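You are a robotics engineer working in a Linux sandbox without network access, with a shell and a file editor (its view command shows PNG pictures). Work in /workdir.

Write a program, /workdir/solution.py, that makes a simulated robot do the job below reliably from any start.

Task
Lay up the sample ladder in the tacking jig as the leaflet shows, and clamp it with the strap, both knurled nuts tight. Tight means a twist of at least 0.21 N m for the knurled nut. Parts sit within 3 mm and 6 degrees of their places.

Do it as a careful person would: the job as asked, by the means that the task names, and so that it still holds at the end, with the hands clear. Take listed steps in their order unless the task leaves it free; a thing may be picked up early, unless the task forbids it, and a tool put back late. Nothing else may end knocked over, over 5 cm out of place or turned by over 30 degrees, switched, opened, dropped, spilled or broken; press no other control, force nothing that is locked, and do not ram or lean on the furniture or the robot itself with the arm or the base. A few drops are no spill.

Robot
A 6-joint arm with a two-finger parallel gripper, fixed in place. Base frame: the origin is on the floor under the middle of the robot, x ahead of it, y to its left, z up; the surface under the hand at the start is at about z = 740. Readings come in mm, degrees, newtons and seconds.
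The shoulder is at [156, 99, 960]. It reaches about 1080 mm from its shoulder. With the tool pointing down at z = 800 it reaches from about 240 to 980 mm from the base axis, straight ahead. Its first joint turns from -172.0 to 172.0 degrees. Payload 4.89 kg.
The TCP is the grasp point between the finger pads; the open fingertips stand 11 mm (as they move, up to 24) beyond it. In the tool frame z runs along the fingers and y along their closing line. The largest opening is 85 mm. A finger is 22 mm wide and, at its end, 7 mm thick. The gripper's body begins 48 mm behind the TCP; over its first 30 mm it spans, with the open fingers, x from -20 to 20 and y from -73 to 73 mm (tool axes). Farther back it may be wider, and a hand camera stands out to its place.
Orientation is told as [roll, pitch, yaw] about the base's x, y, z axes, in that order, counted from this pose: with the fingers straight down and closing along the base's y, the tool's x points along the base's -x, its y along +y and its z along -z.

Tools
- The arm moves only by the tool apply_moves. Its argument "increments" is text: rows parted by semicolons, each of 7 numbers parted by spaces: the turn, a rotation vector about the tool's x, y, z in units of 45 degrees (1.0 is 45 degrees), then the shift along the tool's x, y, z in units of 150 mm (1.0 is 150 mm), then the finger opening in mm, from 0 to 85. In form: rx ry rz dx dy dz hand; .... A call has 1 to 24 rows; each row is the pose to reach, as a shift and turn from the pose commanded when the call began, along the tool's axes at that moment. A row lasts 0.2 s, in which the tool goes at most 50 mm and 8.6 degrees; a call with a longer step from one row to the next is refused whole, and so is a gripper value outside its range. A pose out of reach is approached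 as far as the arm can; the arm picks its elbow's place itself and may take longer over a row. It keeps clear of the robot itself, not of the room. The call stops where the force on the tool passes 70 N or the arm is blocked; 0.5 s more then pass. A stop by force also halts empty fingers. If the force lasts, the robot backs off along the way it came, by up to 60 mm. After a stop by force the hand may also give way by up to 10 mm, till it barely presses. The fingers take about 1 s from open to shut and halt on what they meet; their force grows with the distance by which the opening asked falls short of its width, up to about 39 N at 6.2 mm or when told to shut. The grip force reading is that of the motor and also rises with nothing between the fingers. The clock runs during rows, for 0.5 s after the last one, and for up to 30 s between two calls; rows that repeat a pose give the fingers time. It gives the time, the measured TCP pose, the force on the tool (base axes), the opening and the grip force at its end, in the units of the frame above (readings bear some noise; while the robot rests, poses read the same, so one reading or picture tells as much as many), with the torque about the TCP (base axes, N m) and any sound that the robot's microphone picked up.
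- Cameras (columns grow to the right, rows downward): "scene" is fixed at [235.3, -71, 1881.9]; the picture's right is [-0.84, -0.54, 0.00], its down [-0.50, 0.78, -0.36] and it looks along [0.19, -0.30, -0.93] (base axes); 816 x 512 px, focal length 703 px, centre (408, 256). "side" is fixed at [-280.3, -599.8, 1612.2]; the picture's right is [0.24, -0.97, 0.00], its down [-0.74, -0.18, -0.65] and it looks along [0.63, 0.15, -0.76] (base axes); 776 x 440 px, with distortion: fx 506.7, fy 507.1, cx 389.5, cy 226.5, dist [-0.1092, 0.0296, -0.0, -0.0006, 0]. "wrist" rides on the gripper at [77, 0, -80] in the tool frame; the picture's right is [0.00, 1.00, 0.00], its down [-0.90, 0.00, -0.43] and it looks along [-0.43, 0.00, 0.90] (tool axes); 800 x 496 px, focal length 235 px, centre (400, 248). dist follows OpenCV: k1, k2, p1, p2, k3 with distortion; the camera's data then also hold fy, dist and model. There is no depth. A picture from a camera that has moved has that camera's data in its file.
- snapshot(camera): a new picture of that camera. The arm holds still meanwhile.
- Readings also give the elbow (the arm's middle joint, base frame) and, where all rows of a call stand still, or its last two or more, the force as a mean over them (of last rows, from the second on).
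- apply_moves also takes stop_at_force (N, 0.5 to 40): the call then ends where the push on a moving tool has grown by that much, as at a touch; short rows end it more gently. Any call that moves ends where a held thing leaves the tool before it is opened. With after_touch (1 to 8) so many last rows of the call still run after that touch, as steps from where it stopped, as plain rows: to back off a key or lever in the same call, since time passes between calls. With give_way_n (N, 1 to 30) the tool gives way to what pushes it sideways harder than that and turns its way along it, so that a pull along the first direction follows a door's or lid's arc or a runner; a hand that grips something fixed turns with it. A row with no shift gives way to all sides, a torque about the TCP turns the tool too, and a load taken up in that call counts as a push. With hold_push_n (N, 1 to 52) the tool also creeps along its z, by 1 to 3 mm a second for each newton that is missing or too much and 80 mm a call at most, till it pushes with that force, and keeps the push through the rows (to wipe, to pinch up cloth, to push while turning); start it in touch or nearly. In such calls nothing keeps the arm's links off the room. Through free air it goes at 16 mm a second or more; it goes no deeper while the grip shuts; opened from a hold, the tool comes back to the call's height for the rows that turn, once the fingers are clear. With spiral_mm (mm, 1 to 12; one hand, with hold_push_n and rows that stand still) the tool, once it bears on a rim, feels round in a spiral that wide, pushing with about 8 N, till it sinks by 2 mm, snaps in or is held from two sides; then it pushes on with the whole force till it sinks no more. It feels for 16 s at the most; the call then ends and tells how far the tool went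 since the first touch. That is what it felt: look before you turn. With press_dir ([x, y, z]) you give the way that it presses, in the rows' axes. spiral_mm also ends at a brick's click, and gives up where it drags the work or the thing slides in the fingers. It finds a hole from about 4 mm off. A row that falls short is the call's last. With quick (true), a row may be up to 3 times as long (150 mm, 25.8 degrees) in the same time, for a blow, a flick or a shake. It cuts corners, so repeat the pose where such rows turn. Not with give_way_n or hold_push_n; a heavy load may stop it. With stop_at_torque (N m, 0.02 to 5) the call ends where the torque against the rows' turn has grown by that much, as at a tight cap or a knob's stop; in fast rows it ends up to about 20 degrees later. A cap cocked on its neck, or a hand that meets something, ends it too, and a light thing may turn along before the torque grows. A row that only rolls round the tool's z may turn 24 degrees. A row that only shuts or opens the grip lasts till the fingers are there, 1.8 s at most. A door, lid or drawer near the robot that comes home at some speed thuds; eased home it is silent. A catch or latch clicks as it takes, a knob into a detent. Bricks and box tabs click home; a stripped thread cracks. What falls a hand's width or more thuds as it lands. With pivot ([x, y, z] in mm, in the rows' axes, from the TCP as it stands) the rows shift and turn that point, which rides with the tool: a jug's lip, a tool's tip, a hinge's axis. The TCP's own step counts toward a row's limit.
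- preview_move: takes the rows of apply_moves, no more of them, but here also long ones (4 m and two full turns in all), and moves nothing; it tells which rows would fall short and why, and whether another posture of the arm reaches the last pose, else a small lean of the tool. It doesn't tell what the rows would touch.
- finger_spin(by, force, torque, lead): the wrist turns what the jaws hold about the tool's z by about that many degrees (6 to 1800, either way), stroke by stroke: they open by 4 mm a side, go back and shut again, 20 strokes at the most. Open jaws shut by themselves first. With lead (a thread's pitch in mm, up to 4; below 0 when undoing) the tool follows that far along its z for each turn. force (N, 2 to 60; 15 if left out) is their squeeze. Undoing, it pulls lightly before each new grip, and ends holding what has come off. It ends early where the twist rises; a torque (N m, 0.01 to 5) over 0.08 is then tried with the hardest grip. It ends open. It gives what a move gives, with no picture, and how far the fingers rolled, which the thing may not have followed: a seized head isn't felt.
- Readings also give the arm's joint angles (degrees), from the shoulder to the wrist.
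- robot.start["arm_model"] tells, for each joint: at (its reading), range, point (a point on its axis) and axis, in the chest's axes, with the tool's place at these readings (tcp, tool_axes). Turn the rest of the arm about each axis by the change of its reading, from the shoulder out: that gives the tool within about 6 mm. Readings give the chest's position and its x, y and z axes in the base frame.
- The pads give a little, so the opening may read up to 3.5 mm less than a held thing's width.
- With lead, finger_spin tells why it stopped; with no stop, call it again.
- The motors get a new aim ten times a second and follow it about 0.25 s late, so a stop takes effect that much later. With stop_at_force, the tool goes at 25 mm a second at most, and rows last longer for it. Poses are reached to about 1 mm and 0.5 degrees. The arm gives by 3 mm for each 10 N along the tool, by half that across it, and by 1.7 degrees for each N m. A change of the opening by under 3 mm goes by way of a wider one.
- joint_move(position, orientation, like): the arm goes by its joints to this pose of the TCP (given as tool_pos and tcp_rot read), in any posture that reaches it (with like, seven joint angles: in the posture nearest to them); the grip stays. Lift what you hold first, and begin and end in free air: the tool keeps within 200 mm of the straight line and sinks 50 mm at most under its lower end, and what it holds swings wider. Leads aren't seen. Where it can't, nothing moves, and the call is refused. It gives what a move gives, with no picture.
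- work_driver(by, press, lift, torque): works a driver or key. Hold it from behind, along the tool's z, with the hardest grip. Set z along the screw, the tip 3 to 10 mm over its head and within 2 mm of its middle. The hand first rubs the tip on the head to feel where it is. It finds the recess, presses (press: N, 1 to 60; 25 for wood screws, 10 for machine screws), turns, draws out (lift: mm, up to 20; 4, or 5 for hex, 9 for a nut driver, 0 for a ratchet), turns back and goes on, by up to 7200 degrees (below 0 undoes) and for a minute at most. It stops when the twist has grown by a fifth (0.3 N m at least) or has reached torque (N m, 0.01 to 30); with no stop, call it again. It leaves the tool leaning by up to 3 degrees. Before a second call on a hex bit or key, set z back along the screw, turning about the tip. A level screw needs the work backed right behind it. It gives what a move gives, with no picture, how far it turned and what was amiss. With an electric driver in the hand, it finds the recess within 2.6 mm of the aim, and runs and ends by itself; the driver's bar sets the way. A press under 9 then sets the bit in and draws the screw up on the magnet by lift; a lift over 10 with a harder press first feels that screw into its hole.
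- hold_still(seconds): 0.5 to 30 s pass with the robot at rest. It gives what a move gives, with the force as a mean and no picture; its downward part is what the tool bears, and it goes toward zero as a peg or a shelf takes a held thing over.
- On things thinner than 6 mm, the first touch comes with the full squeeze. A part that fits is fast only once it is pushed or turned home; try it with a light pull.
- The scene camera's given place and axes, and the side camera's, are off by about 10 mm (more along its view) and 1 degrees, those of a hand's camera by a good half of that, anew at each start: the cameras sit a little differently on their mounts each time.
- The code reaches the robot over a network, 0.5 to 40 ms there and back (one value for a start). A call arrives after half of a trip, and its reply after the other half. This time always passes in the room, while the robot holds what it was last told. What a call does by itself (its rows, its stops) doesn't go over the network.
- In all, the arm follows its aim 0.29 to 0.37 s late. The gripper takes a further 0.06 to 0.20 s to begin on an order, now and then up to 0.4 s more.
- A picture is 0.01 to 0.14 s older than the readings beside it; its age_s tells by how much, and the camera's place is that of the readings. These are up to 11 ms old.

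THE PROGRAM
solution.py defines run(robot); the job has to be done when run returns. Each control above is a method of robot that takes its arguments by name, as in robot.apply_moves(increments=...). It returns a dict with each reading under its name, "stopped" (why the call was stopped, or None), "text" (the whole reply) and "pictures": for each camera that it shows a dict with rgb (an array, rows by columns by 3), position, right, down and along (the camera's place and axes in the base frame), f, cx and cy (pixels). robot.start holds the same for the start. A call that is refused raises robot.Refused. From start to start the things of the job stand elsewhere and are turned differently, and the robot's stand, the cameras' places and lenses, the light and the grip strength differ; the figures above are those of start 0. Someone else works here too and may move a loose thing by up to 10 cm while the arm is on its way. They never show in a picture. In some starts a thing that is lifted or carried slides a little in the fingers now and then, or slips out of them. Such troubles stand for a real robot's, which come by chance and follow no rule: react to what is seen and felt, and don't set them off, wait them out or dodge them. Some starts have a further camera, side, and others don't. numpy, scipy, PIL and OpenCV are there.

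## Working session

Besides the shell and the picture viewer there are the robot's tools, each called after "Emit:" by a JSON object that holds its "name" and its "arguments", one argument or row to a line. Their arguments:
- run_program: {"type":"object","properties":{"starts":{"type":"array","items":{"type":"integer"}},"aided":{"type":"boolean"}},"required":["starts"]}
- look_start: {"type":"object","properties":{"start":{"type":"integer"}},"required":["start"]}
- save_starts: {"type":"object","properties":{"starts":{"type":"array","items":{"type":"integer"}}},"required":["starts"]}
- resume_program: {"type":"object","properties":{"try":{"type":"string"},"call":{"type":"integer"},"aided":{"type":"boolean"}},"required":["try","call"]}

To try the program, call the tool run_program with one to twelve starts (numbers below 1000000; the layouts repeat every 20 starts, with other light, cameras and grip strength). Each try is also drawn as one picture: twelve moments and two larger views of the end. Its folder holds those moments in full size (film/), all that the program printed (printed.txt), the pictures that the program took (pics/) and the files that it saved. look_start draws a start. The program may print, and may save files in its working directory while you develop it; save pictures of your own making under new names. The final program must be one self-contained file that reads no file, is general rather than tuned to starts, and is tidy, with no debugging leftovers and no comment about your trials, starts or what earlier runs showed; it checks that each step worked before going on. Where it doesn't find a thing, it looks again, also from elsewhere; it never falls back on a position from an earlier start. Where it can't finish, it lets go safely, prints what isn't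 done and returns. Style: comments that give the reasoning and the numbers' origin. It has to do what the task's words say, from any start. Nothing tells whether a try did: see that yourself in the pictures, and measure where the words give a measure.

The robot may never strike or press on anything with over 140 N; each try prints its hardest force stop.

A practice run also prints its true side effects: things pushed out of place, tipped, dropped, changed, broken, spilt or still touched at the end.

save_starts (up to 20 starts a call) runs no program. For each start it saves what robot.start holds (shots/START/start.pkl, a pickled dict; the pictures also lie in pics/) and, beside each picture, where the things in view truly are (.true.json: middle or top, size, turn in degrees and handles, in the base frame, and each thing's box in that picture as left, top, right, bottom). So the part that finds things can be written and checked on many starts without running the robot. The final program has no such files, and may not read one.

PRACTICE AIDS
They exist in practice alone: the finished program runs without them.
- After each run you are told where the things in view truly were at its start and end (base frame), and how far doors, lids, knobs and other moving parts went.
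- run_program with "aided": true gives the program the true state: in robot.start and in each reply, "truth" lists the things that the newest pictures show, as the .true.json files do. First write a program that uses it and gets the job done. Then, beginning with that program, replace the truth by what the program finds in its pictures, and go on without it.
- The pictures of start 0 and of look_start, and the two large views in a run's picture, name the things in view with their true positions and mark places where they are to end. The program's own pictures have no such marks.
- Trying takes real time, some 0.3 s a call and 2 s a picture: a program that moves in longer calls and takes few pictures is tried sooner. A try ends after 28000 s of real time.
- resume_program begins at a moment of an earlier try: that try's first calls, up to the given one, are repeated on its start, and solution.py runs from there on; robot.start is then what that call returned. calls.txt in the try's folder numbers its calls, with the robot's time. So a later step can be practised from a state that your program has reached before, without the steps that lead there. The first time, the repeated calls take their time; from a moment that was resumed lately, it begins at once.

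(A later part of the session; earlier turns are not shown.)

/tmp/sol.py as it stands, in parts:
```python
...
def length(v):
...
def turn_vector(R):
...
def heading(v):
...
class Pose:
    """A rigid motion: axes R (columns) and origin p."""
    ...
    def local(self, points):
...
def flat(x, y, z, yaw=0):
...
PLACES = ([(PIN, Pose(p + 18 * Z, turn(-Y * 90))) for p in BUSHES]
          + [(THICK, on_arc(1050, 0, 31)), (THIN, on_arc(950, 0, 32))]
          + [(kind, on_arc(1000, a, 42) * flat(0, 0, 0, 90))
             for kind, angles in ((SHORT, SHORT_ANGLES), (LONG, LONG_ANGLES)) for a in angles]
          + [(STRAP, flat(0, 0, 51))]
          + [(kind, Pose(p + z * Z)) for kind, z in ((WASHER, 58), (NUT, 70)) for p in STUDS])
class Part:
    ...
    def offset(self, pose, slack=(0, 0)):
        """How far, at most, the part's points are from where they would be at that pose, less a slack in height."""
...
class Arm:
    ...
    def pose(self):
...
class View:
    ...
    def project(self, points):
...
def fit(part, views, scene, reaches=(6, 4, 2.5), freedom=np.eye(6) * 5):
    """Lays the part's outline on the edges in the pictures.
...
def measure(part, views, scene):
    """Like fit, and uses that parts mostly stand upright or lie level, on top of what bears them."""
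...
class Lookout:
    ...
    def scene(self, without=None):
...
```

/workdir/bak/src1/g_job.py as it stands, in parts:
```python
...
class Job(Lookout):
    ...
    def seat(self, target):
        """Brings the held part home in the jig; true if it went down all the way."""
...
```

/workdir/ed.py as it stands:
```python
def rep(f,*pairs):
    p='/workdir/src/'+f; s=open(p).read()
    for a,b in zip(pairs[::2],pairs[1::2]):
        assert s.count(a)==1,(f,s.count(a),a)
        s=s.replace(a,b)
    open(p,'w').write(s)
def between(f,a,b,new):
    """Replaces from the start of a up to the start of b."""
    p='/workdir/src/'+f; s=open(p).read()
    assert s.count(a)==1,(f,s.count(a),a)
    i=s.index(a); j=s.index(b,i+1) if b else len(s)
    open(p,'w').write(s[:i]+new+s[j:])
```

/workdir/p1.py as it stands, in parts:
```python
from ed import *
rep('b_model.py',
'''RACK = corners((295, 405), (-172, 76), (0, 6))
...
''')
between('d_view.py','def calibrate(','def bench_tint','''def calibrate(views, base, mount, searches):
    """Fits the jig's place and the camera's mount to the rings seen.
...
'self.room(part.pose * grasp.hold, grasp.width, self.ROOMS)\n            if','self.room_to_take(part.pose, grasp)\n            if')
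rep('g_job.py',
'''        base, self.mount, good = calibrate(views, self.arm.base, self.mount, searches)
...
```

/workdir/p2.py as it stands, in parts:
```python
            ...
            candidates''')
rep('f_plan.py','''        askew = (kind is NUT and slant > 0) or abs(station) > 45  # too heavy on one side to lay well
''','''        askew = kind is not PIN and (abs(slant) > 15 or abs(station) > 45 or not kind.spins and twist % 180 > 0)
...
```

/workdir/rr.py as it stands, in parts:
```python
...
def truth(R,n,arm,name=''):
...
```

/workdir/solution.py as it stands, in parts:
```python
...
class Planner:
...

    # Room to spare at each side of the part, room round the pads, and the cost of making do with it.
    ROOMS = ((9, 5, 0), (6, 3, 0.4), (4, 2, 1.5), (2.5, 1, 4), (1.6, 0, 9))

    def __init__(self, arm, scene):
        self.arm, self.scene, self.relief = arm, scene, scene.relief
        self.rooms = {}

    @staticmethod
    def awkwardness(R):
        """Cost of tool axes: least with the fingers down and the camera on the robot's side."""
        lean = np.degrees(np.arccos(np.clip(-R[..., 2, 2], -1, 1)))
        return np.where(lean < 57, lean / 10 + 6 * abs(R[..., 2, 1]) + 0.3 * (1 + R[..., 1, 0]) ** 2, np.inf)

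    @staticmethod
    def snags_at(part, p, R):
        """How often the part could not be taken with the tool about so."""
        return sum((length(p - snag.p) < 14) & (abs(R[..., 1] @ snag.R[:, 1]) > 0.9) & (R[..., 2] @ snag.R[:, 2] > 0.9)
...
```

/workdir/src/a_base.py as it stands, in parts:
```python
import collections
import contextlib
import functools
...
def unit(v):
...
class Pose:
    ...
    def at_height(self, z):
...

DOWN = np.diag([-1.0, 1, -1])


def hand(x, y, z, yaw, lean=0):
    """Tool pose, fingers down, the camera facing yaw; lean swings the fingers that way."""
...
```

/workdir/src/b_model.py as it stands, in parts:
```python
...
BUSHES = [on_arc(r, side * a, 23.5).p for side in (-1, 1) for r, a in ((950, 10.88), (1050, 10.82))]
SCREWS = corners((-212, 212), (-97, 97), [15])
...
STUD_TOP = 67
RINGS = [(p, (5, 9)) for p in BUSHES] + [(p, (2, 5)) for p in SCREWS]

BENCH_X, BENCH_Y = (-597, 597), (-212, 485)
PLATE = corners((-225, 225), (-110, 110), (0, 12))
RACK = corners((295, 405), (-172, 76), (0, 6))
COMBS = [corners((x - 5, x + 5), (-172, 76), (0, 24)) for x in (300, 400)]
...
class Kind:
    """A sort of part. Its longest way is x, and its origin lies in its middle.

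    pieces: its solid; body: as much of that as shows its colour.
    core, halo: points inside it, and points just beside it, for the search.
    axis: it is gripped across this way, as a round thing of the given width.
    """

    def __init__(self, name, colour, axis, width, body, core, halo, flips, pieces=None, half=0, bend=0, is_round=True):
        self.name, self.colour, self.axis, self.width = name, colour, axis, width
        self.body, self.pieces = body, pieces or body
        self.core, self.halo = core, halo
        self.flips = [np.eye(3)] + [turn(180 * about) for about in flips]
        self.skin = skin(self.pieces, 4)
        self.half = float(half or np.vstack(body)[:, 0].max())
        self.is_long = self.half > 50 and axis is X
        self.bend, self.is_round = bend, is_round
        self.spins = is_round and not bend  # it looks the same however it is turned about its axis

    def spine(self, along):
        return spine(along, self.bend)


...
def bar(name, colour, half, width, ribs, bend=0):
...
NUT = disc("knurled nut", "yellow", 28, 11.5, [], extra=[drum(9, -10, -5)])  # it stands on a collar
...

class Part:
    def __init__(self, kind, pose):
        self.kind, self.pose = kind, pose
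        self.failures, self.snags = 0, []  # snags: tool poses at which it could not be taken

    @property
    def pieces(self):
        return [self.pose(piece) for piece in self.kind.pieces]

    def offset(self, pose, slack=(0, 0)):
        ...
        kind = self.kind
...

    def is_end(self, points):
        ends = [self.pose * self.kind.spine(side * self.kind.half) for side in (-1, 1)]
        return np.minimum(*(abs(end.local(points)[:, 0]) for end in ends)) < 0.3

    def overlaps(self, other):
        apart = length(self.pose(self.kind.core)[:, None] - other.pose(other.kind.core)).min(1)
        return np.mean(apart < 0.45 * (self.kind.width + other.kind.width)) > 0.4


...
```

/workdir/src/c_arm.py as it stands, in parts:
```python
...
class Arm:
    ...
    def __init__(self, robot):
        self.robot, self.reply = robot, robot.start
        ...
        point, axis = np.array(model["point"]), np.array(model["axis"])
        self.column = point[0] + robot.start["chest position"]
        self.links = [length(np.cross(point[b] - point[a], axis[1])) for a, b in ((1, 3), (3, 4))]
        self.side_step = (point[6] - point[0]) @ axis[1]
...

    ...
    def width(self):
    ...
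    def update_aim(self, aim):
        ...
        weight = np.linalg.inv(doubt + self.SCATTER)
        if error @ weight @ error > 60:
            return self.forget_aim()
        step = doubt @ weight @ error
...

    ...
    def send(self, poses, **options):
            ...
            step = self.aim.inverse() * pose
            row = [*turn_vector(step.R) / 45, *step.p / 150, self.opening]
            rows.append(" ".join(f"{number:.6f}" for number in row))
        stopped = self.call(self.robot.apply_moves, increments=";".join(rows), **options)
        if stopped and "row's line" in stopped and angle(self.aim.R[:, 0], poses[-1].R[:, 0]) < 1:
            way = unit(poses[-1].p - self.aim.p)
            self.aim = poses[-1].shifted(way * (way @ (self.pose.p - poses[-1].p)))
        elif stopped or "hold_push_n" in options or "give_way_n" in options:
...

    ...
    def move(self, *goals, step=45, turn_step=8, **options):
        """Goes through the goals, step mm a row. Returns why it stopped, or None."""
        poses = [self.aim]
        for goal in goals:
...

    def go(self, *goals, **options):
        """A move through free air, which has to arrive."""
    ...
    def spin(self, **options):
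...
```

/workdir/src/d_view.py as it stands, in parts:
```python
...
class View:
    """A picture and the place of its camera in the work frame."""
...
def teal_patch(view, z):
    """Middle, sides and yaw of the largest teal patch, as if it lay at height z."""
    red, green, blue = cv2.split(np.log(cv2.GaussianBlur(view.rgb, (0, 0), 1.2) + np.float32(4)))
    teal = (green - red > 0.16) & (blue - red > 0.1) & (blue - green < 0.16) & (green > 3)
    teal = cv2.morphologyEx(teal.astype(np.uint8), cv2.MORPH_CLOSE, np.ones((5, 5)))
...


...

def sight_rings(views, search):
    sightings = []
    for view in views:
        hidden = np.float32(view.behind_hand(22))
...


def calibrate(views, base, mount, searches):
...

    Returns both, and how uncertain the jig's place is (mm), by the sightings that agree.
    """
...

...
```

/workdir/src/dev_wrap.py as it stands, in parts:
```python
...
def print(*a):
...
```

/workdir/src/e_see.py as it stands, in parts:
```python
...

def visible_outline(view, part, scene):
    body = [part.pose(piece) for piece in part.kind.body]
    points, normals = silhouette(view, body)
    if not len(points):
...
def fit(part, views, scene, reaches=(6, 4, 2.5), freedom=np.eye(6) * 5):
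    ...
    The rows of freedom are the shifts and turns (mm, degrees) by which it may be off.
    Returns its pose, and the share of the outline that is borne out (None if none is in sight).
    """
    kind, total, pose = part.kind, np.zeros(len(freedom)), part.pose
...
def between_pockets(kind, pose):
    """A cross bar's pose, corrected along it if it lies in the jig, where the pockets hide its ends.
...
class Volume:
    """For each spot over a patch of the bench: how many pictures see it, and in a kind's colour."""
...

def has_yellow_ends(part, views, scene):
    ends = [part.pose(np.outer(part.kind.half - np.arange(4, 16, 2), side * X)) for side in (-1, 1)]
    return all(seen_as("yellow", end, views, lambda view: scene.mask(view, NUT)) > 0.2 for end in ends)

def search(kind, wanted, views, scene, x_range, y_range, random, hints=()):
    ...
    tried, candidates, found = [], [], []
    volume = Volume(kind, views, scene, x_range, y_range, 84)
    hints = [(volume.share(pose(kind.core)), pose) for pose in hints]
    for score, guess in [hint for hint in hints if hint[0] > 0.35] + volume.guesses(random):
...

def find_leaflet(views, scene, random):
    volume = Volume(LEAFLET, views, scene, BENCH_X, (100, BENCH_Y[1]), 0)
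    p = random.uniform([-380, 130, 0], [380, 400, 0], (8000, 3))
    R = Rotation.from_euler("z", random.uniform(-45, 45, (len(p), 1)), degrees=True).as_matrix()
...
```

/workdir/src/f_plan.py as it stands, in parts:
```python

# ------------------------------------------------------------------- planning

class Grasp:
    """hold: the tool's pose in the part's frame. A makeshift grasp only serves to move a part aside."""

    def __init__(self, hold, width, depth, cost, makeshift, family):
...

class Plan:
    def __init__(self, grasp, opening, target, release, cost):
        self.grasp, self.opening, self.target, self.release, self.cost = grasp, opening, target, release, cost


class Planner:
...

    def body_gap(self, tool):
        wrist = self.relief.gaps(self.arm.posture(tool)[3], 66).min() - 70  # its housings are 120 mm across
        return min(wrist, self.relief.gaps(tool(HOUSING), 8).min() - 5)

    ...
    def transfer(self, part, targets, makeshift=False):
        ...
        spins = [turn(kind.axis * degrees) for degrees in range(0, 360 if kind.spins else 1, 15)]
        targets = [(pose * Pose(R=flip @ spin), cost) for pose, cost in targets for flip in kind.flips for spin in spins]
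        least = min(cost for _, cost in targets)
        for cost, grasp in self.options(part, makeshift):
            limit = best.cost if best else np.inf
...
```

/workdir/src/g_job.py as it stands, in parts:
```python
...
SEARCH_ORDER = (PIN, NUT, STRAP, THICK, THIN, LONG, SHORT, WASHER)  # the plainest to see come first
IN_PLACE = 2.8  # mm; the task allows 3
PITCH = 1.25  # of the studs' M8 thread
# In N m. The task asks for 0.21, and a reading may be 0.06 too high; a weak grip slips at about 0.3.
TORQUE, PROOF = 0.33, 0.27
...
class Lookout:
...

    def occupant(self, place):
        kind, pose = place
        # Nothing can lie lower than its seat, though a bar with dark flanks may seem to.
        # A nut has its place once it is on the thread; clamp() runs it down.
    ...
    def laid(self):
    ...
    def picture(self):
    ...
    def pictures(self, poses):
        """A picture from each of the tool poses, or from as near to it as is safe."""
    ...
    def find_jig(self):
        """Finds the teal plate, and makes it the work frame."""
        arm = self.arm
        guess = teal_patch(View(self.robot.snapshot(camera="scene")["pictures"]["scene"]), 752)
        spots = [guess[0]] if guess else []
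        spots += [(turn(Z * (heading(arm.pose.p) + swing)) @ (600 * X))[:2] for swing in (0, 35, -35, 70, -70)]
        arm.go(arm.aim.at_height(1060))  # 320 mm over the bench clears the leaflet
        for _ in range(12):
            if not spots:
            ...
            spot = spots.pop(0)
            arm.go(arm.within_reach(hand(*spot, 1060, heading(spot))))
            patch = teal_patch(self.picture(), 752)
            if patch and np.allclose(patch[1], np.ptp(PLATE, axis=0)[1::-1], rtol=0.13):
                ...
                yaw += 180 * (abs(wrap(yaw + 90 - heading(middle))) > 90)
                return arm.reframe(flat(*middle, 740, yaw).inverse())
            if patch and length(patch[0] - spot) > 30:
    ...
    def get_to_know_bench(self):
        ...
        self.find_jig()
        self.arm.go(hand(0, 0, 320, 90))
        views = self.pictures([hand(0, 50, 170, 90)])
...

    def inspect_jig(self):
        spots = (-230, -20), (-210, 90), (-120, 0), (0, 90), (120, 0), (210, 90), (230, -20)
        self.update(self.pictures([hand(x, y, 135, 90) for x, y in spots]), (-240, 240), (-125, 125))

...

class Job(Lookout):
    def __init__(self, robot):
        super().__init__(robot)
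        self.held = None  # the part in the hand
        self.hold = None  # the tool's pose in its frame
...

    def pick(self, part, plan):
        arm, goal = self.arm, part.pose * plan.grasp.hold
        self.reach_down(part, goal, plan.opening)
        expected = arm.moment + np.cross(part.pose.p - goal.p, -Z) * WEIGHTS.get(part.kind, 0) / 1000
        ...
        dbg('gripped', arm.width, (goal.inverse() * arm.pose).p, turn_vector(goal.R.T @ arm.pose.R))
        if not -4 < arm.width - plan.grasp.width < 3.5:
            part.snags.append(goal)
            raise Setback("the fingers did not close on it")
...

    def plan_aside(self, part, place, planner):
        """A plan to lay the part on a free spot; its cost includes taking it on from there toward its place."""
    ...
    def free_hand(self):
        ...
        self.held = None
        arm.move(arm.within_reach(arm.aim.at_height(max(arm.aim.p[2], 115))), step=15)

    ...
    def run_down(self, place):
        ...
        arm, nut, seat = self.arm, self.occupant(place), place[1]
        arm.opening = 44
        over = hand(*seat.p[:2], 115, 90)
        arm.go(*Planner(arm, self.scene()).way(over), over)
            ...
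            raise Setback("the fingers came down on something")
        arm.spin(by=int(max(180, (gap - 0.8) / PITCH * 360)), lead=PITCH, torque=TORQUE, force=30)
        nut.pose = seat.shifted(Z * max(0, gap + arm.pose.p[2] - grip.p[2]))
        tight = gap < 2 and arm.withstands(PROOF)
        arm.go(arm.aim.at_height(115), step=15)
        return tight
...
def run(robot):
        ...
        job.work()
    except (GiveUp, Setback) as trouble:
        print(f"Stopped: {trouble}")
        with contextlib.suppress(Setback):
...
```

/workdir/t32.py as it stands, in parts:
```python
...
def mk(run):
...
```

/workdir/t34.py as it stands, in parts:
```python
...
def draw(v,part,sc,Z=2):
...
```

```bash
cd /workdir && cat off.py | head -50; cat > t42.py <<'EOF'
from t34 import *
j,V,R=mk('023_start40')
for n,x in ((241,-109),(266,-65),(270,-65),(294,-65),(318,-22),(341,22),(368,22),(398,22),(429,65),(452,109),(483,109),(513,109),(537,109),(568,109),(598,109)):
    T=truth(R,n,j.arm,'short')
    t=min(T,key=lambda t:abs(t[1][0]-x))
    print(n,t[1],round(t[2],1),t[3], [ (a[0][:5],a[1],round(a[2],1),a[3]) for a in truth(R,n,j.arm,'curved')])
EOF
python3 t42.py
```

```text
"""Offline helpers: load a run's views, calibrated."""
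import pickle, json, glob, os, sys, types, numpy as np, cv2
np.set_printoptions(suppress=True,precision=1,linewidth=200)
from mont import mont
def build(parts='abcdefgh'):
    src=''.join(open(f).read() for f in sorted(glob.glob('/workdir/src/[a-z]_*.py')))
    open('/tmp/sol.py','w').write(src)
    m=types.ModuleType('sol'); m.dbg=lambda *a:None; sys.modules['sol']=m
    exec(compile(src,'/tmp/sol.py','exec'),m.__dict__); return m
S=build()
def recs(run):
    out=[]; f=open(f'/workdir/runs/{run}/rec.pkl','rb')
    while True:
        try: out.append(pickle.load(f))
        except Exception: return out
class FakeRobot: pass
def raw_views(run,only=None):
    R=recs(run); fr=FakeRobot(); fr.start=R[0][2]; arm=S.Arm(fr); views=[]
    files=sorted(glob.glob(f'/workdir/runs/{run}/pics/*_wrist.png'),key=lambda f:int(os.path.basename(f).split('_')[0]))[1:]
    k=0
    for n,(name,kw,r) in enumerate(R):
        if name=='snapshot' and kw['camera']=='wrist':
            if only is None or only(k,n):
                c=dict(r['pictures']['wrist']); c['rgb']=cv2.imread(files[k])[...,::-1].copy()
                v=S.View(c,arm); v.n=n; v.file=files[k]; v.truth=r.get('truth'); views.append(v)
            k+=1
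        elif 'tool_pos' in r: arm.reply=r
    return views,R,arm
def true_jig(R):
    T=[t for _,_,r in R for t in r.get('truth',[]) if 'strap' in t['name']][0]
    g=np.array(T['centre'][:2])-(S.turn(S.Z*-135)@[-404,40,0])[:2]
    F=S.turn(S.Z*-135)[:2,:2]; k=np.round((g-[484.4,-370.9])@F/50)
    return S.flat(*(np.array([484.4,-370.9])+F@k*50),740,-135).inverse()
def load(run):
    views,R,arm=raw_views(run); cf=f'/workdir/runs/{run}/cal.pkl'
    tj=true_jig(R)
    if os.path.exists(cf): b,m=[S.Pose(*x) for x in pickle.load(open(cf,'rb'))]
    else:
        b,m,g=S.calibrate(views[:7],tj,S.MOUNT,(14,4,2))
        near=[v for v in views if S.length(v.place(b,m).tool.p[:2])<330]
        b,m,g2=S.calibrate(near,b,m,(2,))
        e=b*tj.inverse(); print(run,g,g2,e.p.round(2).tolist(),round(S.heading(e.R[:,0]),3))
        pickle.dump([(x.p,x.R) for x in (b,m)],open(cf,'wb'))
    for v in views: v.place(b,m)
    T={}
    for _,_,r in R:
        for t in r.get('truth',[]): T[t['name'],tuple(t['centre'])]=(t['name'],tj(t['centre']),t['yaw']+135,t['tilt'])
    arm.reframe(b)
    return views,list(T.values()),arm
RUNS=['005_start23','005_start26']+[f'006_start{s}' for s in (1,2,3,5,7,8,9,12,16,17,18,19)]
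241 [-109.2    7.6   42. ] -84.0 0 [('thick', array([ 1.1, 55.6, 31. ]), 0.0, 0), ('thin ', array([  1.8, -44.1,  32. ]), 0.0, 0)]
266 [-64.7  11.1  42. ] -86.0 0 [('thick', array([ 1.1, 55.6, 31. ]), 0.0, 0), ('thin ', array([  1.8, -44.1,  32. ]), 0.0, 0)]
270 [-64.7  11.1  42. ] -86.0 0 [('thick', array([ 1.1, 55.6, 31. ]), 0.0, 0), ('thin ', array([  1.8, -44.1,  32. ]), 0.0, 0)]
294 [-64.7  12.5  42. ] -86.0 0 [('thick', array([ 1.1, 55.6, 31. ]), 0.0, 0), ('thin ', array([  1.8, -44.1,  32. ]), 0.0, 0)]
318 [-22.3  13.9  42. ] -89.0 0 [('thick', array([ 1.1, 55.6, 31. ]), 0.0, 0), ('thin ', array([  1.8, -44.1,  32. ]), 0.0, 0)]
341 [22.3 14.6 42. ] -91.0 0 [('thick', array([ 1.1, 55.6, 31. ]), 0.0, 0), ('thin ', array([  1.8, -44.1,  32. ]), 0.0, 0)]
368 [23.  13.9 42. ] -91.0 0 [('thick', array([ 1.1, 55.6, 31. ]), 0.0, 0), ('thin ', array([  1.8, -44.1,  32. ]), 0.0, 0)]
398 [22.3 14.6 42. ] -91.0 0 [('thick', array([ 1.1, 55.6, 31. ]), 0.0, 0), ('thin ', array([  1.8, -44.1,  32. ]), 0.0, 0)]
429 [66.1 11.8 42. ] -94.0 0 [('thick', array([ 1.1, 55.6, 31. ]), 0.0, 0), ('thin ', array([  1.8, -44.1,  32. ]), 0.0, 0)]
452 [108.5   9.   42. ] -96.0 0 [('thick', array([ 1.1, 55.6, 31. ]), 0.0, 0), ('thin ', array([  1.8, -44.1,  32. ]), 0.0, 0)]
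483 [109.2   8.3  42. ] -96.0 0 [('thick', array([ 1.1, 55.6, 31. ]), 0.0, 0), ('thin ', array([  1.8, -44.1,  32. ]), 0.0, 0)]
513 [108.5   4.7  46. ] -96.0 4 [('thick', array([ 1.1, 55.6, 31. ]), 0.0, 0), ('thin ', array([  1.8, -44.1,  32. ]), 0.0, 0)]
537 [110.    7.6  42. ] -96.0 0 [('thick', array([ 1.1, 55.6, 31. ]), 0.0, 0), ('thin ', array([  1.8, -44.1,  32. ]), 0.0, 0)]
568 [108.5   7.6  42. ] -96.0 0 [('thick', array([ 1.1, 55.6, 31. ]), 0.0, 0), ('thin ', array([  1.8, -44.1,  32. ]), 0.0, 0)]
598 [109.2   8.3  42. ] -96.0 0 [('thick', array([ 1.1, 55.6, 31. ]), 0.0, 0), ('thin ', array([  1.8, -44.1,  32. ]), 0.0, 0)]
```

```bash
cd /workdir && cat > t42.py <<'EOF'
from t34 import *
j,V,R=mk('023_start40')
rows=[]
for n,i in ((266,7),(452,11)):
    j.parts=[S.Part(k,P) for k,P in S.PLACES[:i+1]]
    part=j.parts[i]; sc=j.scene(part)
    vs=[V[m] for m in V if m<=n][-2:]
    p,a=S.fit(part,vs,sc,(8,6,4,2.5)); print(p.p-part.pose.p,S.turn_vector(p.R@part.pose.R.T),a)
    p,a=S.fit(part,vs,sc,(4,2.5),np.eye(6)[[0,1,2,5]]*2); print(p.p-part.pose.p,S.turn_vector(p.R@part.pose.R.T),a)
    row=[]
    for v in vs:
        c,s=draw(v,part,sc,3); q=(v.project(part.pose.p)*3).astype(int)
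        for im in (c,s): row.append(cv2.warpAffine(im,np.array([[1,0,180-q[0]],[0,1,330-q[1]]],float),(360,600)))
    rows.append(np.hstack(row))
cv2.imwrite('/tmp/a.png',np.vstack(rows)[...,::-1])
EOF
python3 t42.py
```

```text
[ 0.5 -0.   1.5] [ 2.   1.2 -0.3] 0.7296137339055794
[ 0.   0.  -0.6] [0.  0.  0.2] 0.7587719298245614
[ 0.3 -0.1  1.1] [ 2.7  4.1 -0.5] 0.7565217391304347
[-0.5  0.1 -0.8] [0.  0.  0.5] 0.7792207792207793
```

View /tmp/a.png

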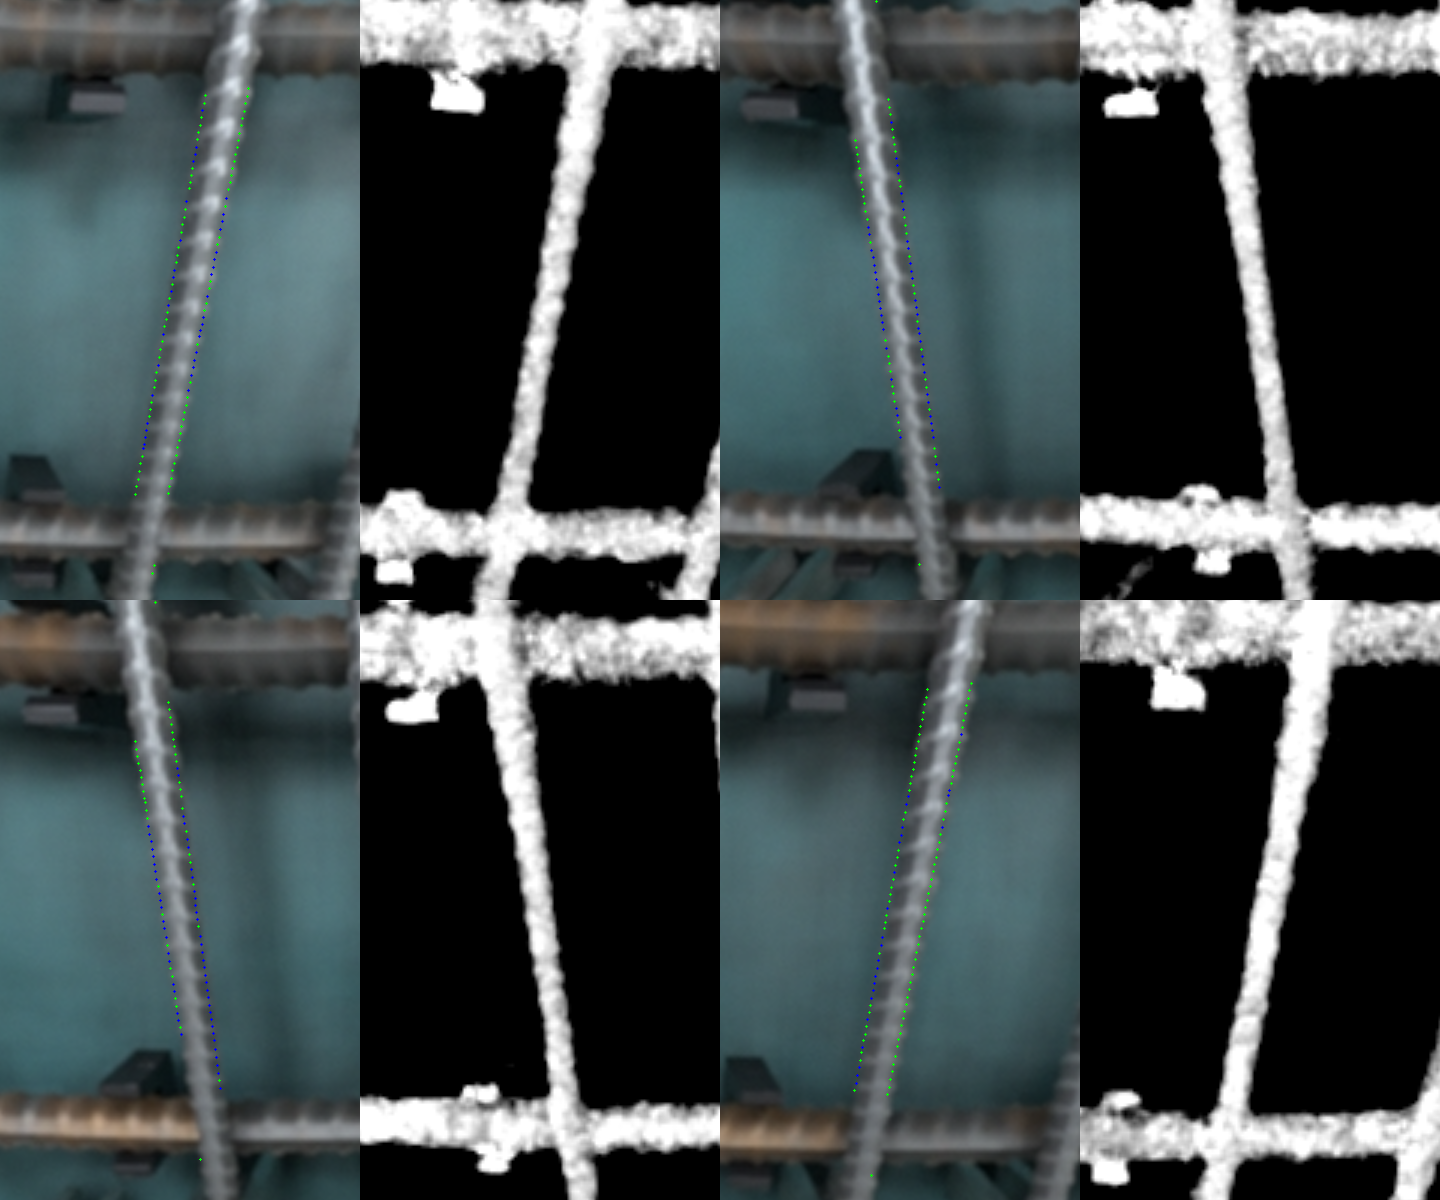

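```bash
cd /workdir && cp -r src bak/src_023 && cat > t43.py <<'EOF'
from t32 import *
import multiprocessing as mp
S.dbg=lambda *a:None
def one(run):
    out=[]
    try: j,V,R=mk(run)
    except Exception as e: return []
    for l in open(f'runs/{run}/log.txt'):
        m=re.match(r'(\d+) confirm (short cross bar|long end bar) \[([^\]]*)\]',l)
        if not m: continue
        n=int(m[1]); p=np.array(m[3].split(),float); kind=S.SHORT if 'short' in m[2] else S.LONG
        i,P=min([(i,P) for i,(k,P) in enumerate(S.PLACES) if k is kind],key=lambda e:S.length(e[1].p-p))
        if S.length(P.p-p)>12: continue
        j.parts=[S.Part(k,Q) for k,Q in S.PLACES[:i+1]]; part=j.parts[i]; sc=j.scene(part)
        vs=[V[q] for q in V if q<=n][-2:]
        T=truth(R,n,j.arm,m[2][:4])
        if not T: continue
        t=min(T,key=lambda t:S.length(t[1]-P.p))
        f,a=S.fit(part,vs,sc,(8,6,4,2.5))
        lv=S.Part(kind,S.flat(*f.p,S.heading(f.R[:,0])))
        g,b=S.fit(lv,vs,sc,(8,6,4,2.5),np.eye(6)[[0,1,2,5]]*5)
        h,c=S.measure(part,vs,sc)
        out.append((run,n,i,round(t[1][2]-42,1),t[3],round(f.p[2]-42,1),round(np.degrees(f.R[2,0]),1),round(a or 0,2),round(g.p[2]-42,1),round(b or 0,2),round(S.Part(kind,h).offset(P,(-7,0)),1)))
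    return out
if __name__=='__main__':
    runs=[r for r in sorted(os.listdir('runs')) if r[:3]>='017' and os.path.exists(f'runs/{r}/log.txt')]
    with mp.Pool(4) as p: res=sum(p.map(one,runs,1),[])
    pickle.dump(res,open('/tmp/res43.pkl','wb'))
    print(len(res))
    for r in res:
        if r[4] or abs(r[3])>1 or abs(r[6])>1.2 or r[10]>2.2: print(*r)
    L=np.array([r[5:] for r in res if not r[4] and abs(r[3])<=1]); np.set_printoptions(precision=2)
    print(np.percentile(np.c_[L,L[:,4]-L[:,2]],[0,2,50,98,100],axis=0))
EOF
nproc; time python3 t43.py
```

```text
2
220
017_start10 386 11 0.0 30 1.3 1.3 0.88 0.7 0.92 3.3
017_start10 390 11 0.0 30 1.1 1.2 0.95 0.7 0.9 2.8
017_start10 407 11 0.0 30 1.3 1.4 0.93 0.7 0.95 3.3
017_start10 411 11 0.0 30 1.6 0.9 0.9 1.2 0.96 2.1
017_start7 337 8 0.0 60 1.2 0.0 0.98 1.2 0.98 1.3
017_start9 380 9 0.0 0 1.2 1.9 0.78 0.3 0.79 5.4
019_start13 478 12 0.0 0 -0.2 -1.3 0.87 -0.2 0.9 4.4
019_start15 382 12 0.0 0 -0.3 -1.3 0.83 -0.2 0.85 4.3
019_start2 409 11 0.0 120 1.1 0.1 0.99 1.2 1.0 1.5
020_start40 387 9 0.0 0 0.8 2.3 0.7 -1.1 0.78 5.5
020_start40 522 10 4.0 4 3.1 -3.7 0.75 6.2 0.61 8.9
020_start40 526 10 4.0 4 2.5 -3.6 0.78 5.6 0.61 8.2
020_start40 556 10 4.0 4 2.8 -3.6 0.78 5.9 0.64 8.4
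020_start40 560 10 4.0 4 3.3 -3.7 0.77 6.1 0.58 8.9
020_start40 588 10 4.0 4 3.3 -4.1 0.8 6.1 0.62 9.5
020_start40 592 10 4.0 4 2.9 -3.9 0.78 5.8 0.63 8.8
021_start41 399 13 0.0 0 1.0 -0.9 0.85 0.9 0.9 2.4
021_start43 375 11 0.0 30 0.8 0.3 0.89 0.6 0.86 0.9
023_start40 266 7 0.0 0 1.5 2.1 0.73 -0.6 0.74 5.8
023_start40 270 7 0.0 0 -0.2 2.0 0.71 -1.7 0.79 4.8
023_start40 341 9 0.0 0 0.6 1.9 0.73 -1.0 0.79 5.2
023_start40 368 9 0.0 0 0.4 1.9 0.72 -1.3 0.76 5.2
023_start40 372 9 0.0 0 1.1 2.2 0.72 -0.9 0.76 6.0
023_start40 452 11 0.0 0 1.1 2.2 0.76 -0.8 0.8 5.8
023_start40 456 11 0.0 0 1.3 2.4 0.83 -0.6 0.84 6.0
023_start40 483 11 0.0 0 1.0 1.8 0.76 -0.4 0.77 5.4
023_start40 487 11 0.0 0 0.4 1.4 0.74 -0.9 0.81 2.4
023_start40 513 11 4.0 4 3.7 -3.4 0.81 5.7 0.64 9.0
023_start40 517 11 4.0 4 4.2 -1.4 0.78 5.0 0.76 6.1
023_start40 537 11 0.0 0 0.7 1.6 0.75 -0.8 0.79 5.3
023_start40 541 11 0.0 0 0.9 1.7 0.75 -0.4 0.81 5.4
023_start40 568 11 0.0 0 0.8 2.3 0.78 -1.2 0.81 5.5
023_start40 572 11 0.0 0 0.9 1.5 0.77 -0.5 0.84 2.8
023_start40 622 12 0.0 0 0.7 -1.1 0.66 1.0 0.74 2.4
[[-1.3  -1.3   0.66 -1.7   0.71  0.1  -0.13]
 [-1.09 -1.1   0.72 -1.3   0.74  0.1  -0.05]
 [ 0.    0.3   0.89 -0.2   0.89  0.7   0.  ]
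 [ 1.09  2.19  0.97  0.68  0.97  5.5   0.07]
 [ 1.5   2.4   0.99  1.    0.98  6.    0.12]]
real	0m44.461s
user	1m21.698s
sys	0m3.389s
```

```bash
cd /workdir && python3 - <<'EOF'
from ed import *
between('e_see.py','def between_pockets','def runs_on','''def between_pockets(kind, pose):
    """A cross bar's pose, corrected if it lies in the jig, where the pockets hide its ends.

    Either it lies level between them, or it is off toward one of them and rides on that. Then its
    higher half is 5.5 mm too high on average, while highlights on a level bar feign 3 mm at most.
    """
    for place in (place for k, place in PLACES if k is kind):
        along, across, depth = pose.local(place.p)
        if abs(along) < 15 and abs(across) < 3 and abs(depth) < 6 and abs(pose.R[:, 0] @ place.R[:, 1]) < 0.05:
            if abs(pose.R[2, 0]) * kind.half / 2 - depth < 3.8:
                return flat(*pose(X * along), heading(pose.R[:, 0]))
            high_end = np.sign(pose.R[2, 0])
            return pose * Pose(X * (along + high_end * max(4, -high_end * along)))
    return pose


''')
EOF
sed -i 's/if r\[4\] or abs(r\[3\])>1 or abs(r\[6\])>1.2 or r\[10\]>2.2/if abs(r[3])>1 or r[10]>2.0/' t43.py; python3 t43.py
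```

```text
220
017_start10 411 11 0.0 30 1.6 0.9 0.9 1.2 0.96 2.1
020_start40 522 10 4.0 4 3.1 -3.7 0.75 6.2 0.61 8.9
020_start40 526 10 4.0 4 2.5 -3.6 0.78 5.6 0.61 8.2
020_start40 556 10 4.0 4 2.8 -3.6 0.78 5.9 0.64 8.4
020_start40 560 10 4.0 4 3.3 -3.7 0.77 6.1 0.58 8.9
020_start40 588 10 4.0 4 3.3 -4.1 0.8 6.1 0.62 9.5
020_start40 592 10 4.0 4 2.9 -3.9 0.78 5.8 0.63 8.8
023_start40 372 9 0.0 0 1.1 2.2 0.72 -0.9 0.76 2.3
023_start40 513 11 4.0 4 3.7 -3.4 0.81 5.7 0.64 9.0
023_start40 517 11 4.0 4 4.2 -1.4 0.78 5.0 0.76 7.3
023_start40 537 11 0.0 0 0.7 1.6 0.75 -0.8 0.79 2.2
023_start40 541 11 0.0 0 0.9 1.7 0.75 -0.4 0.81 2.1
[[-1.3  -1.3   0.66 -1.7   0.71  0.1  -0.13]
 [-1.09 -1.1   0.72 -1.3   0.74  0.1  -0.05]
 [ 0.    0.3   0.89 -0.2   0.89  0.7   0.  ]
 [ 1.09  2.19  0.97  0.68  0.97  1.79  0.07]
 [ 1.5   2.4   0.99  1.    0.98  2.3   0.12]]
```

```bash
cd /workdir && python3 - <<'EOF'
from ed import *
rep('a_base.py','import collections\n','''"""Lays up the sample ladder in the tacking jig and clamps it with the strap.

The leaflet's order is: four stop pins, the thick and the thin curved bar, six short
cross bars, two long end bars, the strap, two washers and two knurled nuts.

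The fixed cameras are off by some 10 mm and the parts have to sit within 3 mm, so the
scene camera only points the way to the jig. The hand camera is then calibrated on the
jig's steel rings, and each part is found by laying its outline on the edges in several
of that camera's pictures. The parts go on a map, from which grasps and ways are planned.

A part is looked at just before it is gripped and again once it is laid. If it has been
moved, has slipped or sits badly, the map is corrected from new pictures, and the work
goes on at the first place that is still empty.

Units are mm, degrees, N and N m.
"""

import collections
''',
'@ DOWN)\n\n\n\n','@ DOWN)\n\n\n',
'DOWN = np.diag([-1.0, 1, -1])\n','DOWN = np.diag([-1.0, 1, -1])  # the tool\'s axes at zero roll, pitch and yaw\n')

rep('b_model.py',
'BENCH_X, BENCH_Y = (-597, 597), (-212, 485)\n','BENCH_X, BENCH_Y = (-597, 597), (-212, 485)\nBENCH_HEIGHT = 740  # roughly, as the task gives it; the calibration corrects it\n',
'RINGS = [(p, (5, 9)) for p in BUSHES] + [(p, (2, 5)) for p in SCREWS]\n','RINGS = [(p, (5, 9)) for p in BUSHES] + [(p, (2, 5)) for p in SCREWS]  # middle, inner and outer radius\n',
'''    axis: it is gripped across this way, as a round thing of the given width.
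''','''    axis: it is gripped across this way, as a round thing of the given width.
    flips: the axes about which half a turn leaves it the same.
''',
'''class Part:
    def __init__''','''class Part:
    """One part on the map."""

    def __init__''',
'''    def is_end(self, points):
''','''    def is_end(self, points):
        """Which of the points lie on the part's end faces."""
''',
'''    def overlaps(self, other):
''','''    def overlaps(self, other):
        """Whether the two take up so much of the same space that they can't both be there."""
''')

rep('c_arm.py',
'''        self.column = point[0] + robot.start["chest position"]
''','''        # The arm's sizes: upper arm and forearm, the wrist's two offsets, and wrist to TCP.
        self.column = point[0] + robot.start["chest position"]
''',
'        if error @ weight @ error > 60:\n','        if error @ weight @ error > 60:  # ten times what the scatter explains\n',
'row = [*turn_vector(step.R) / 45, *step.p / 150, self.opening]\n','row = [*turn_vector(step.R) / 45, *step.p / 150, self.opening]  # in the rows\' units\n',
'''            way = unit(poses[-1].p - self.aim.p)
''','''            # A touch leaves the aim on its line, so only the distance along that is read anew.
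            way = unit(poses[-1].p - self.aim.p)
''',
'''        """Goes through the goals, step mm a row. Returns why it stopped, or None."""
''','''        """Goes through the goals, step mm a row (50 mm and 8.6 degrees are allowed).

        Returns why it stopped, or None.
        """
''')

rep('d_view.py',
'''    teal = (green - red > 0.16)''','''    # The plate reads about 0.35 more green than red, the bench about 0; the limit lies midway.
    teal = (green - red > 0.16)''',
'''def sight_rings(views, search):
''','''def sight_rings(views, search):
    """(view, the ring's middle, its pixel) for each ring that is found clear of the hand."""
''',
'''    Returns both, and how uncertain''','''    Each round looks within one of the searches (mm) of where the last round puts the rings.
    Returns both, and how uncertain''')

rep('e_see.py',
'''    Returns its pose, and the share of the outline that is borne out (None if none is in sight).
''','''    Returns its pose, and the agreement: the share of the outline that is borne out (None if none
    is in sight). That is about 0.7 to 1 where the part lies, and 0 to 0.2 on an empty spot. The
    callers' limits lie between, higher to believe in a new part than to keep a known one.
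''',
'''def visible_outline(view, part, scene):
''','''def visible_outline(view, part, scene):
    """As much of the part's silhouette as should show as an edge in the picture."""
''',
'''def has_yellow_ends(part, views, scene):
''','''def has_yellow_ends(part, views, scene):
    """The paint on its ends tells a long end bar from a short cross bar."""
''',
'''def find_leaflet(views, scene, random):
''','''def find_leaflet(views, scene, random):
    """The leaflet, which stands somewhere behind the jig, found by its lower edge; or None."""
''',
'''    volume = Volume(kind, views, scene, x_range, y_range, 84)
''','''    volume = Volume(kind, views, scene, x_range, y_range, 84)  # up to the top of a nut on its stud
''')

rep('f_plan.py',
'''# ------------------------------------------------------------------- planning
''','''# ------------------------------------------------------------------- planning
#
# Costs only serve to rank choices. One unit stands for 10 degrees of lean in the
# hand, or for 100 mm over which a part is carried; the others are weighed against that.
''',
'''class Plan:
''','''class Plan:
    """How to move a part: the grasp, the fingers' opening before and after, and the part's pose at the end."""

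''',
'''    def body_gap(self, tool):
''','''    def body_gap(self, tool):
        """How far the wrist, the gripper's body and the camera may still sink at this pose."""
''',
'''        targets = [(pose * Pose(R=flip @ spin), cost) for pose, cost in targets for flip in kind.flips for spin in spins]
''','''        targets = [(pose * Pose(R=flip @ spin), cost)
                   for pose, cost in targets for flip in kind.flips for spin in spins]
''')

rep('g_job.py',
'''        arm = self.arm
        guess = teal_patch(View(self.robot.snapshot(camera="scene")["pictures"]["scene"]), 752)
''','''        arm, plate_top = self.arm, BENCH_HEIGHT + PLATE[:, 2].max()
        guess = teal_patch(View(self.robot.snapshot(camera="scene")["pictures"]["scene"]), plate_top)
        # The arm may hide the plate from the scene camera; the hand camera then scans the bench.
''',
'teal_patch(self.picture(), 752)','teal_patch(self.picture(), plate_top)',
'flat(*middle, 740, yaw)','flat(*middle, BENCH_HEIGHT, yaw)',
'''        arm.go(arm.aim.at_height(1060))  # 320 mm over the bench clears the leaflet
''','''        arm.go(arm.aim.at_height(BENCH_HEIGHT + OVER_LEAFLET))
''',
'hand(*spot, 1060, heading(spot))','hand(*spot, BENCH_HEIGHT + OVER_LEAFLET, heading(spot))',
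'hand(0, 0, 320, 90)','hand(0, 0, OVER_LEAFLET, 90)',
'''IN_PLACE = 2.8  # mm; the task allows 3
''','''IN_PLACE = 2.8  # mm; the task allows 3
OVER_LEAFLET, OVER_JIG = 320, 115  # heights of the TCP that leave 24 mm under the fingertips
''',
'over = hand(*seat.p[:2], 115, 90)','over = hand(*seat.p[:2], OVER_JIG, 90)',
'max(arm.aim.p[2], 115)','max(arm.aim.p[2], OVER_JIG)',
'arm.aim.at_height(115)','arm.aim.at_height(OVER_JIG)',
'        arm.opening = 44\n','        arm.opening = NUT.width + 16\n',
'''    def occupant(self, place):
''','''    def occupant(self, place):
        """The part that the map has at this place, or None."""
''',
'''    def inspect_jig(self):
''','''    def inspect_jig(self):
        """Checks all that lies in the jig, from spots that show each place from two sides or more."""
''',
'''class Job(Lookout):
''','''class Job(Lookout):
    """Brings the parts to their places and tightens the nuts."""

''',
'''    def pick(self, part, plan):
''','''    def pick(self, part, plan):
        """Grips and lifts the part, and checks the grip by its width and by the part's balance."""
''',
'''        if not -4 < arm.width - plan.grasp.width < 3.5:
''','''        if not -4 < arm.width - plan.grasp.width < 3.5:  # the pads give by up to 3.5 mm
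''',
'''        arm.spin(by=int(max(180''','''        # The spin ends just short of the washer, so that the other nut is down too before either clamps.
        arm.spin(by=int(max(180''',
'''    except (GiveUp, Setback) as trouble:
        print(f"Stopped''','''    except Exception as trouble:  # whatever stops the job, the hand has to let go and be clear
        print(f"Stopped''')
EOF
cat > mkfinal.py <<'EOF'
import ast,glob,re
src=''.join(open(f).read() for f in sorted(glob.glob('/workdir/src/[a-z]_*.py')))
lines=src.split('\n'); drop=set()
for n in ast.walk(ast.parse(src)):
    if isinstance(n,ast.Expr) and any(isinstance(c,ast.Name) and c.id=='dbg' for c in ast.walk(n)):
        drop|=set(range(n.lineno-1,n.end_lineno))
out='\n'.join(l for i,l in enumerate(lines) if i not in drop)
out=re.sub(r'\n+(# -{20,})',r'\n\n\n\1',out)
open('/workdir/solution.py','w').write(out)
tree=ast.parse(out); assert 'dbg' not in out
print(len(out.split('\n')),'lines; long:',[i+1 for i,l in enumerate(out.split('\n')) if len(l)>120], 'blank3', out.count('\n\n\n\n'))
words=re.findall(r'[A-Za-z_]\w*',out)
import collections; c=collections.Counter(words)
names={n.name for n in ast.walk(tree) if isinstance(n,(ast.FunctionDef,ast.ClassDef))}|{n.id for n in ast.walk(tree) if isinstance(n,ast.Name)}|{n.attr for n in ast.walk(tree) if isinstance(n,ast.Attribute) and isinstance(n.ctx,ast.Store)}|{a.asname or a.name for n in ast.walk(tree) if isinstance(n,(ast.Import,ast.ImportFrom)) for a in n.names}
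print('used once:',sorted(n for n in names if c[n]==1))
for f in ast.walk(tree):
    if isinstance(f,ast.FunctionDef):
        st={n.id for n in ast.walk(f) if isinstance(n,ast.Name) and isinstance(n.ctx,ast.Store)}|{a.arg for a in f.args.args}
        ld={n.id for n in ast.walk(f) if isinstance(n,ast.Name) and isinstance(n.ctx,ast.Load)}
        if st-ld-{'_'}: print('unused in',f.name,st-ld-{'_'})
EOF
python3 mkfinal.py && python3 -c "import solution" && grep -nE 'start|trial|\brun\b|truth|open\(' solution.py | cut -c1-130 | head -30
```

```text
1907 lines; long: [] blank3 0
used once: ['__call__', '__mul__', 'super', 'tuple']
unused in plan_aside {'self'}
366:        self.robot, self.reply = robot, robot.start
369:        model = robot.start["arm_model"]
372:        self.column = point[0] + robot.start["chest position"]
477:    def line(self, start, goal, step, turn_step, distance=0):
479:        (_, swing0, roll0, _), (_, swing1, roll1, _) = self.posture(start), self.posture(goal)
480:        leans, yaw0, yaw1 = (lean_of(start), lean_of(goal)), yaw_of(start), yaw_of(goal)
483:        count = max(length(goal.p - start.p) / step, distance / step,
485:        return [Pose(start.p + t * (goal.p - start.p),
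573:    """Points of a level grid; rows run along y and columns along x."""
801:        run = np.r_[0, np.cumsum(length(sides))]
802:        stops = np.arange(1, run[-1], 2.5)
803:        points.append(np.column_stack([np.interp(stops, run, c) for c in piece[order].T]))
804:        normals.append(unit(sides[np.searchsorted(run, stops) - 1]) @ [[0, -1], [1, 0]])
1303:            start = points[points @ way < (points @ way).min() + 1].mean(0) - 17 * way
1305:                spot = start + offset * np.cross(Z, way)
1337:    def route(self, start, goal, shy):
1339:        nodes = np.vstack([start, goal, lattice((-560, 560), (-160, 400), 0, 80).reshape(-1, 3)]) * [1, 1, 0]
1361:        start, step, turn_step, clearance, points = self.arm.aim, 22, 4, 14, SWEEP
1365:        corners_of_way = self.route(start.p, goal.p, shy=load is not None and np.ptp(load, axis=0).max() < 60)
1366:        run = np.r_[0, np.cumsum(length(np.diff(corners_of_way, axis=0)))]
1367:        poses = [start] + self.arm.line(start, goal, step, turn_step, run[-1])  # two for each row
1368:        for pose, at in zip(poses[1:], np.linspace(0, run[-1], len(poses))[1:]):
1369:            pose.p[:2] = [np.interp(at, run, c) for c in corners_of_way.T[:2]]
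1685:        # A nut is home on the thread's start, a washer where the fingertips meet the strap.
1704:        heights, start = {}, self.arm.aim.p[2]
1709:            self.arm.go(self.arm.aim.at_height(start), step=8)
1898:def run(robot):
```

```bash
cd /workdir && python3 - <<'EOF'
from ed import *
rep('g_job.py','# The spin ends just short of the washer, so that the other nut is down too before either clamps.','# The first spin ends 0.8 mm over the washer, so that both nuts are down before either clamps.',
'    def plan_aside(self, part, place, planner):','    @staticmethod\n    def plan_aside(part, place, planner):')
EOF
python3 mkfinal.py && python3 -c "import solution" && cp solution.py bak/final_024.py && md5sum solution.py && df -h /workdir | tail -1
```

```text
1908 lines; long: [] blank3 0
used once: ['__call__', '__mul__', 'super', 'tuple']
9e4b51a1a52d86c9930237f5da5370ac  solution.py
/dev/vda        252G  6.0G   76G   8% /
```

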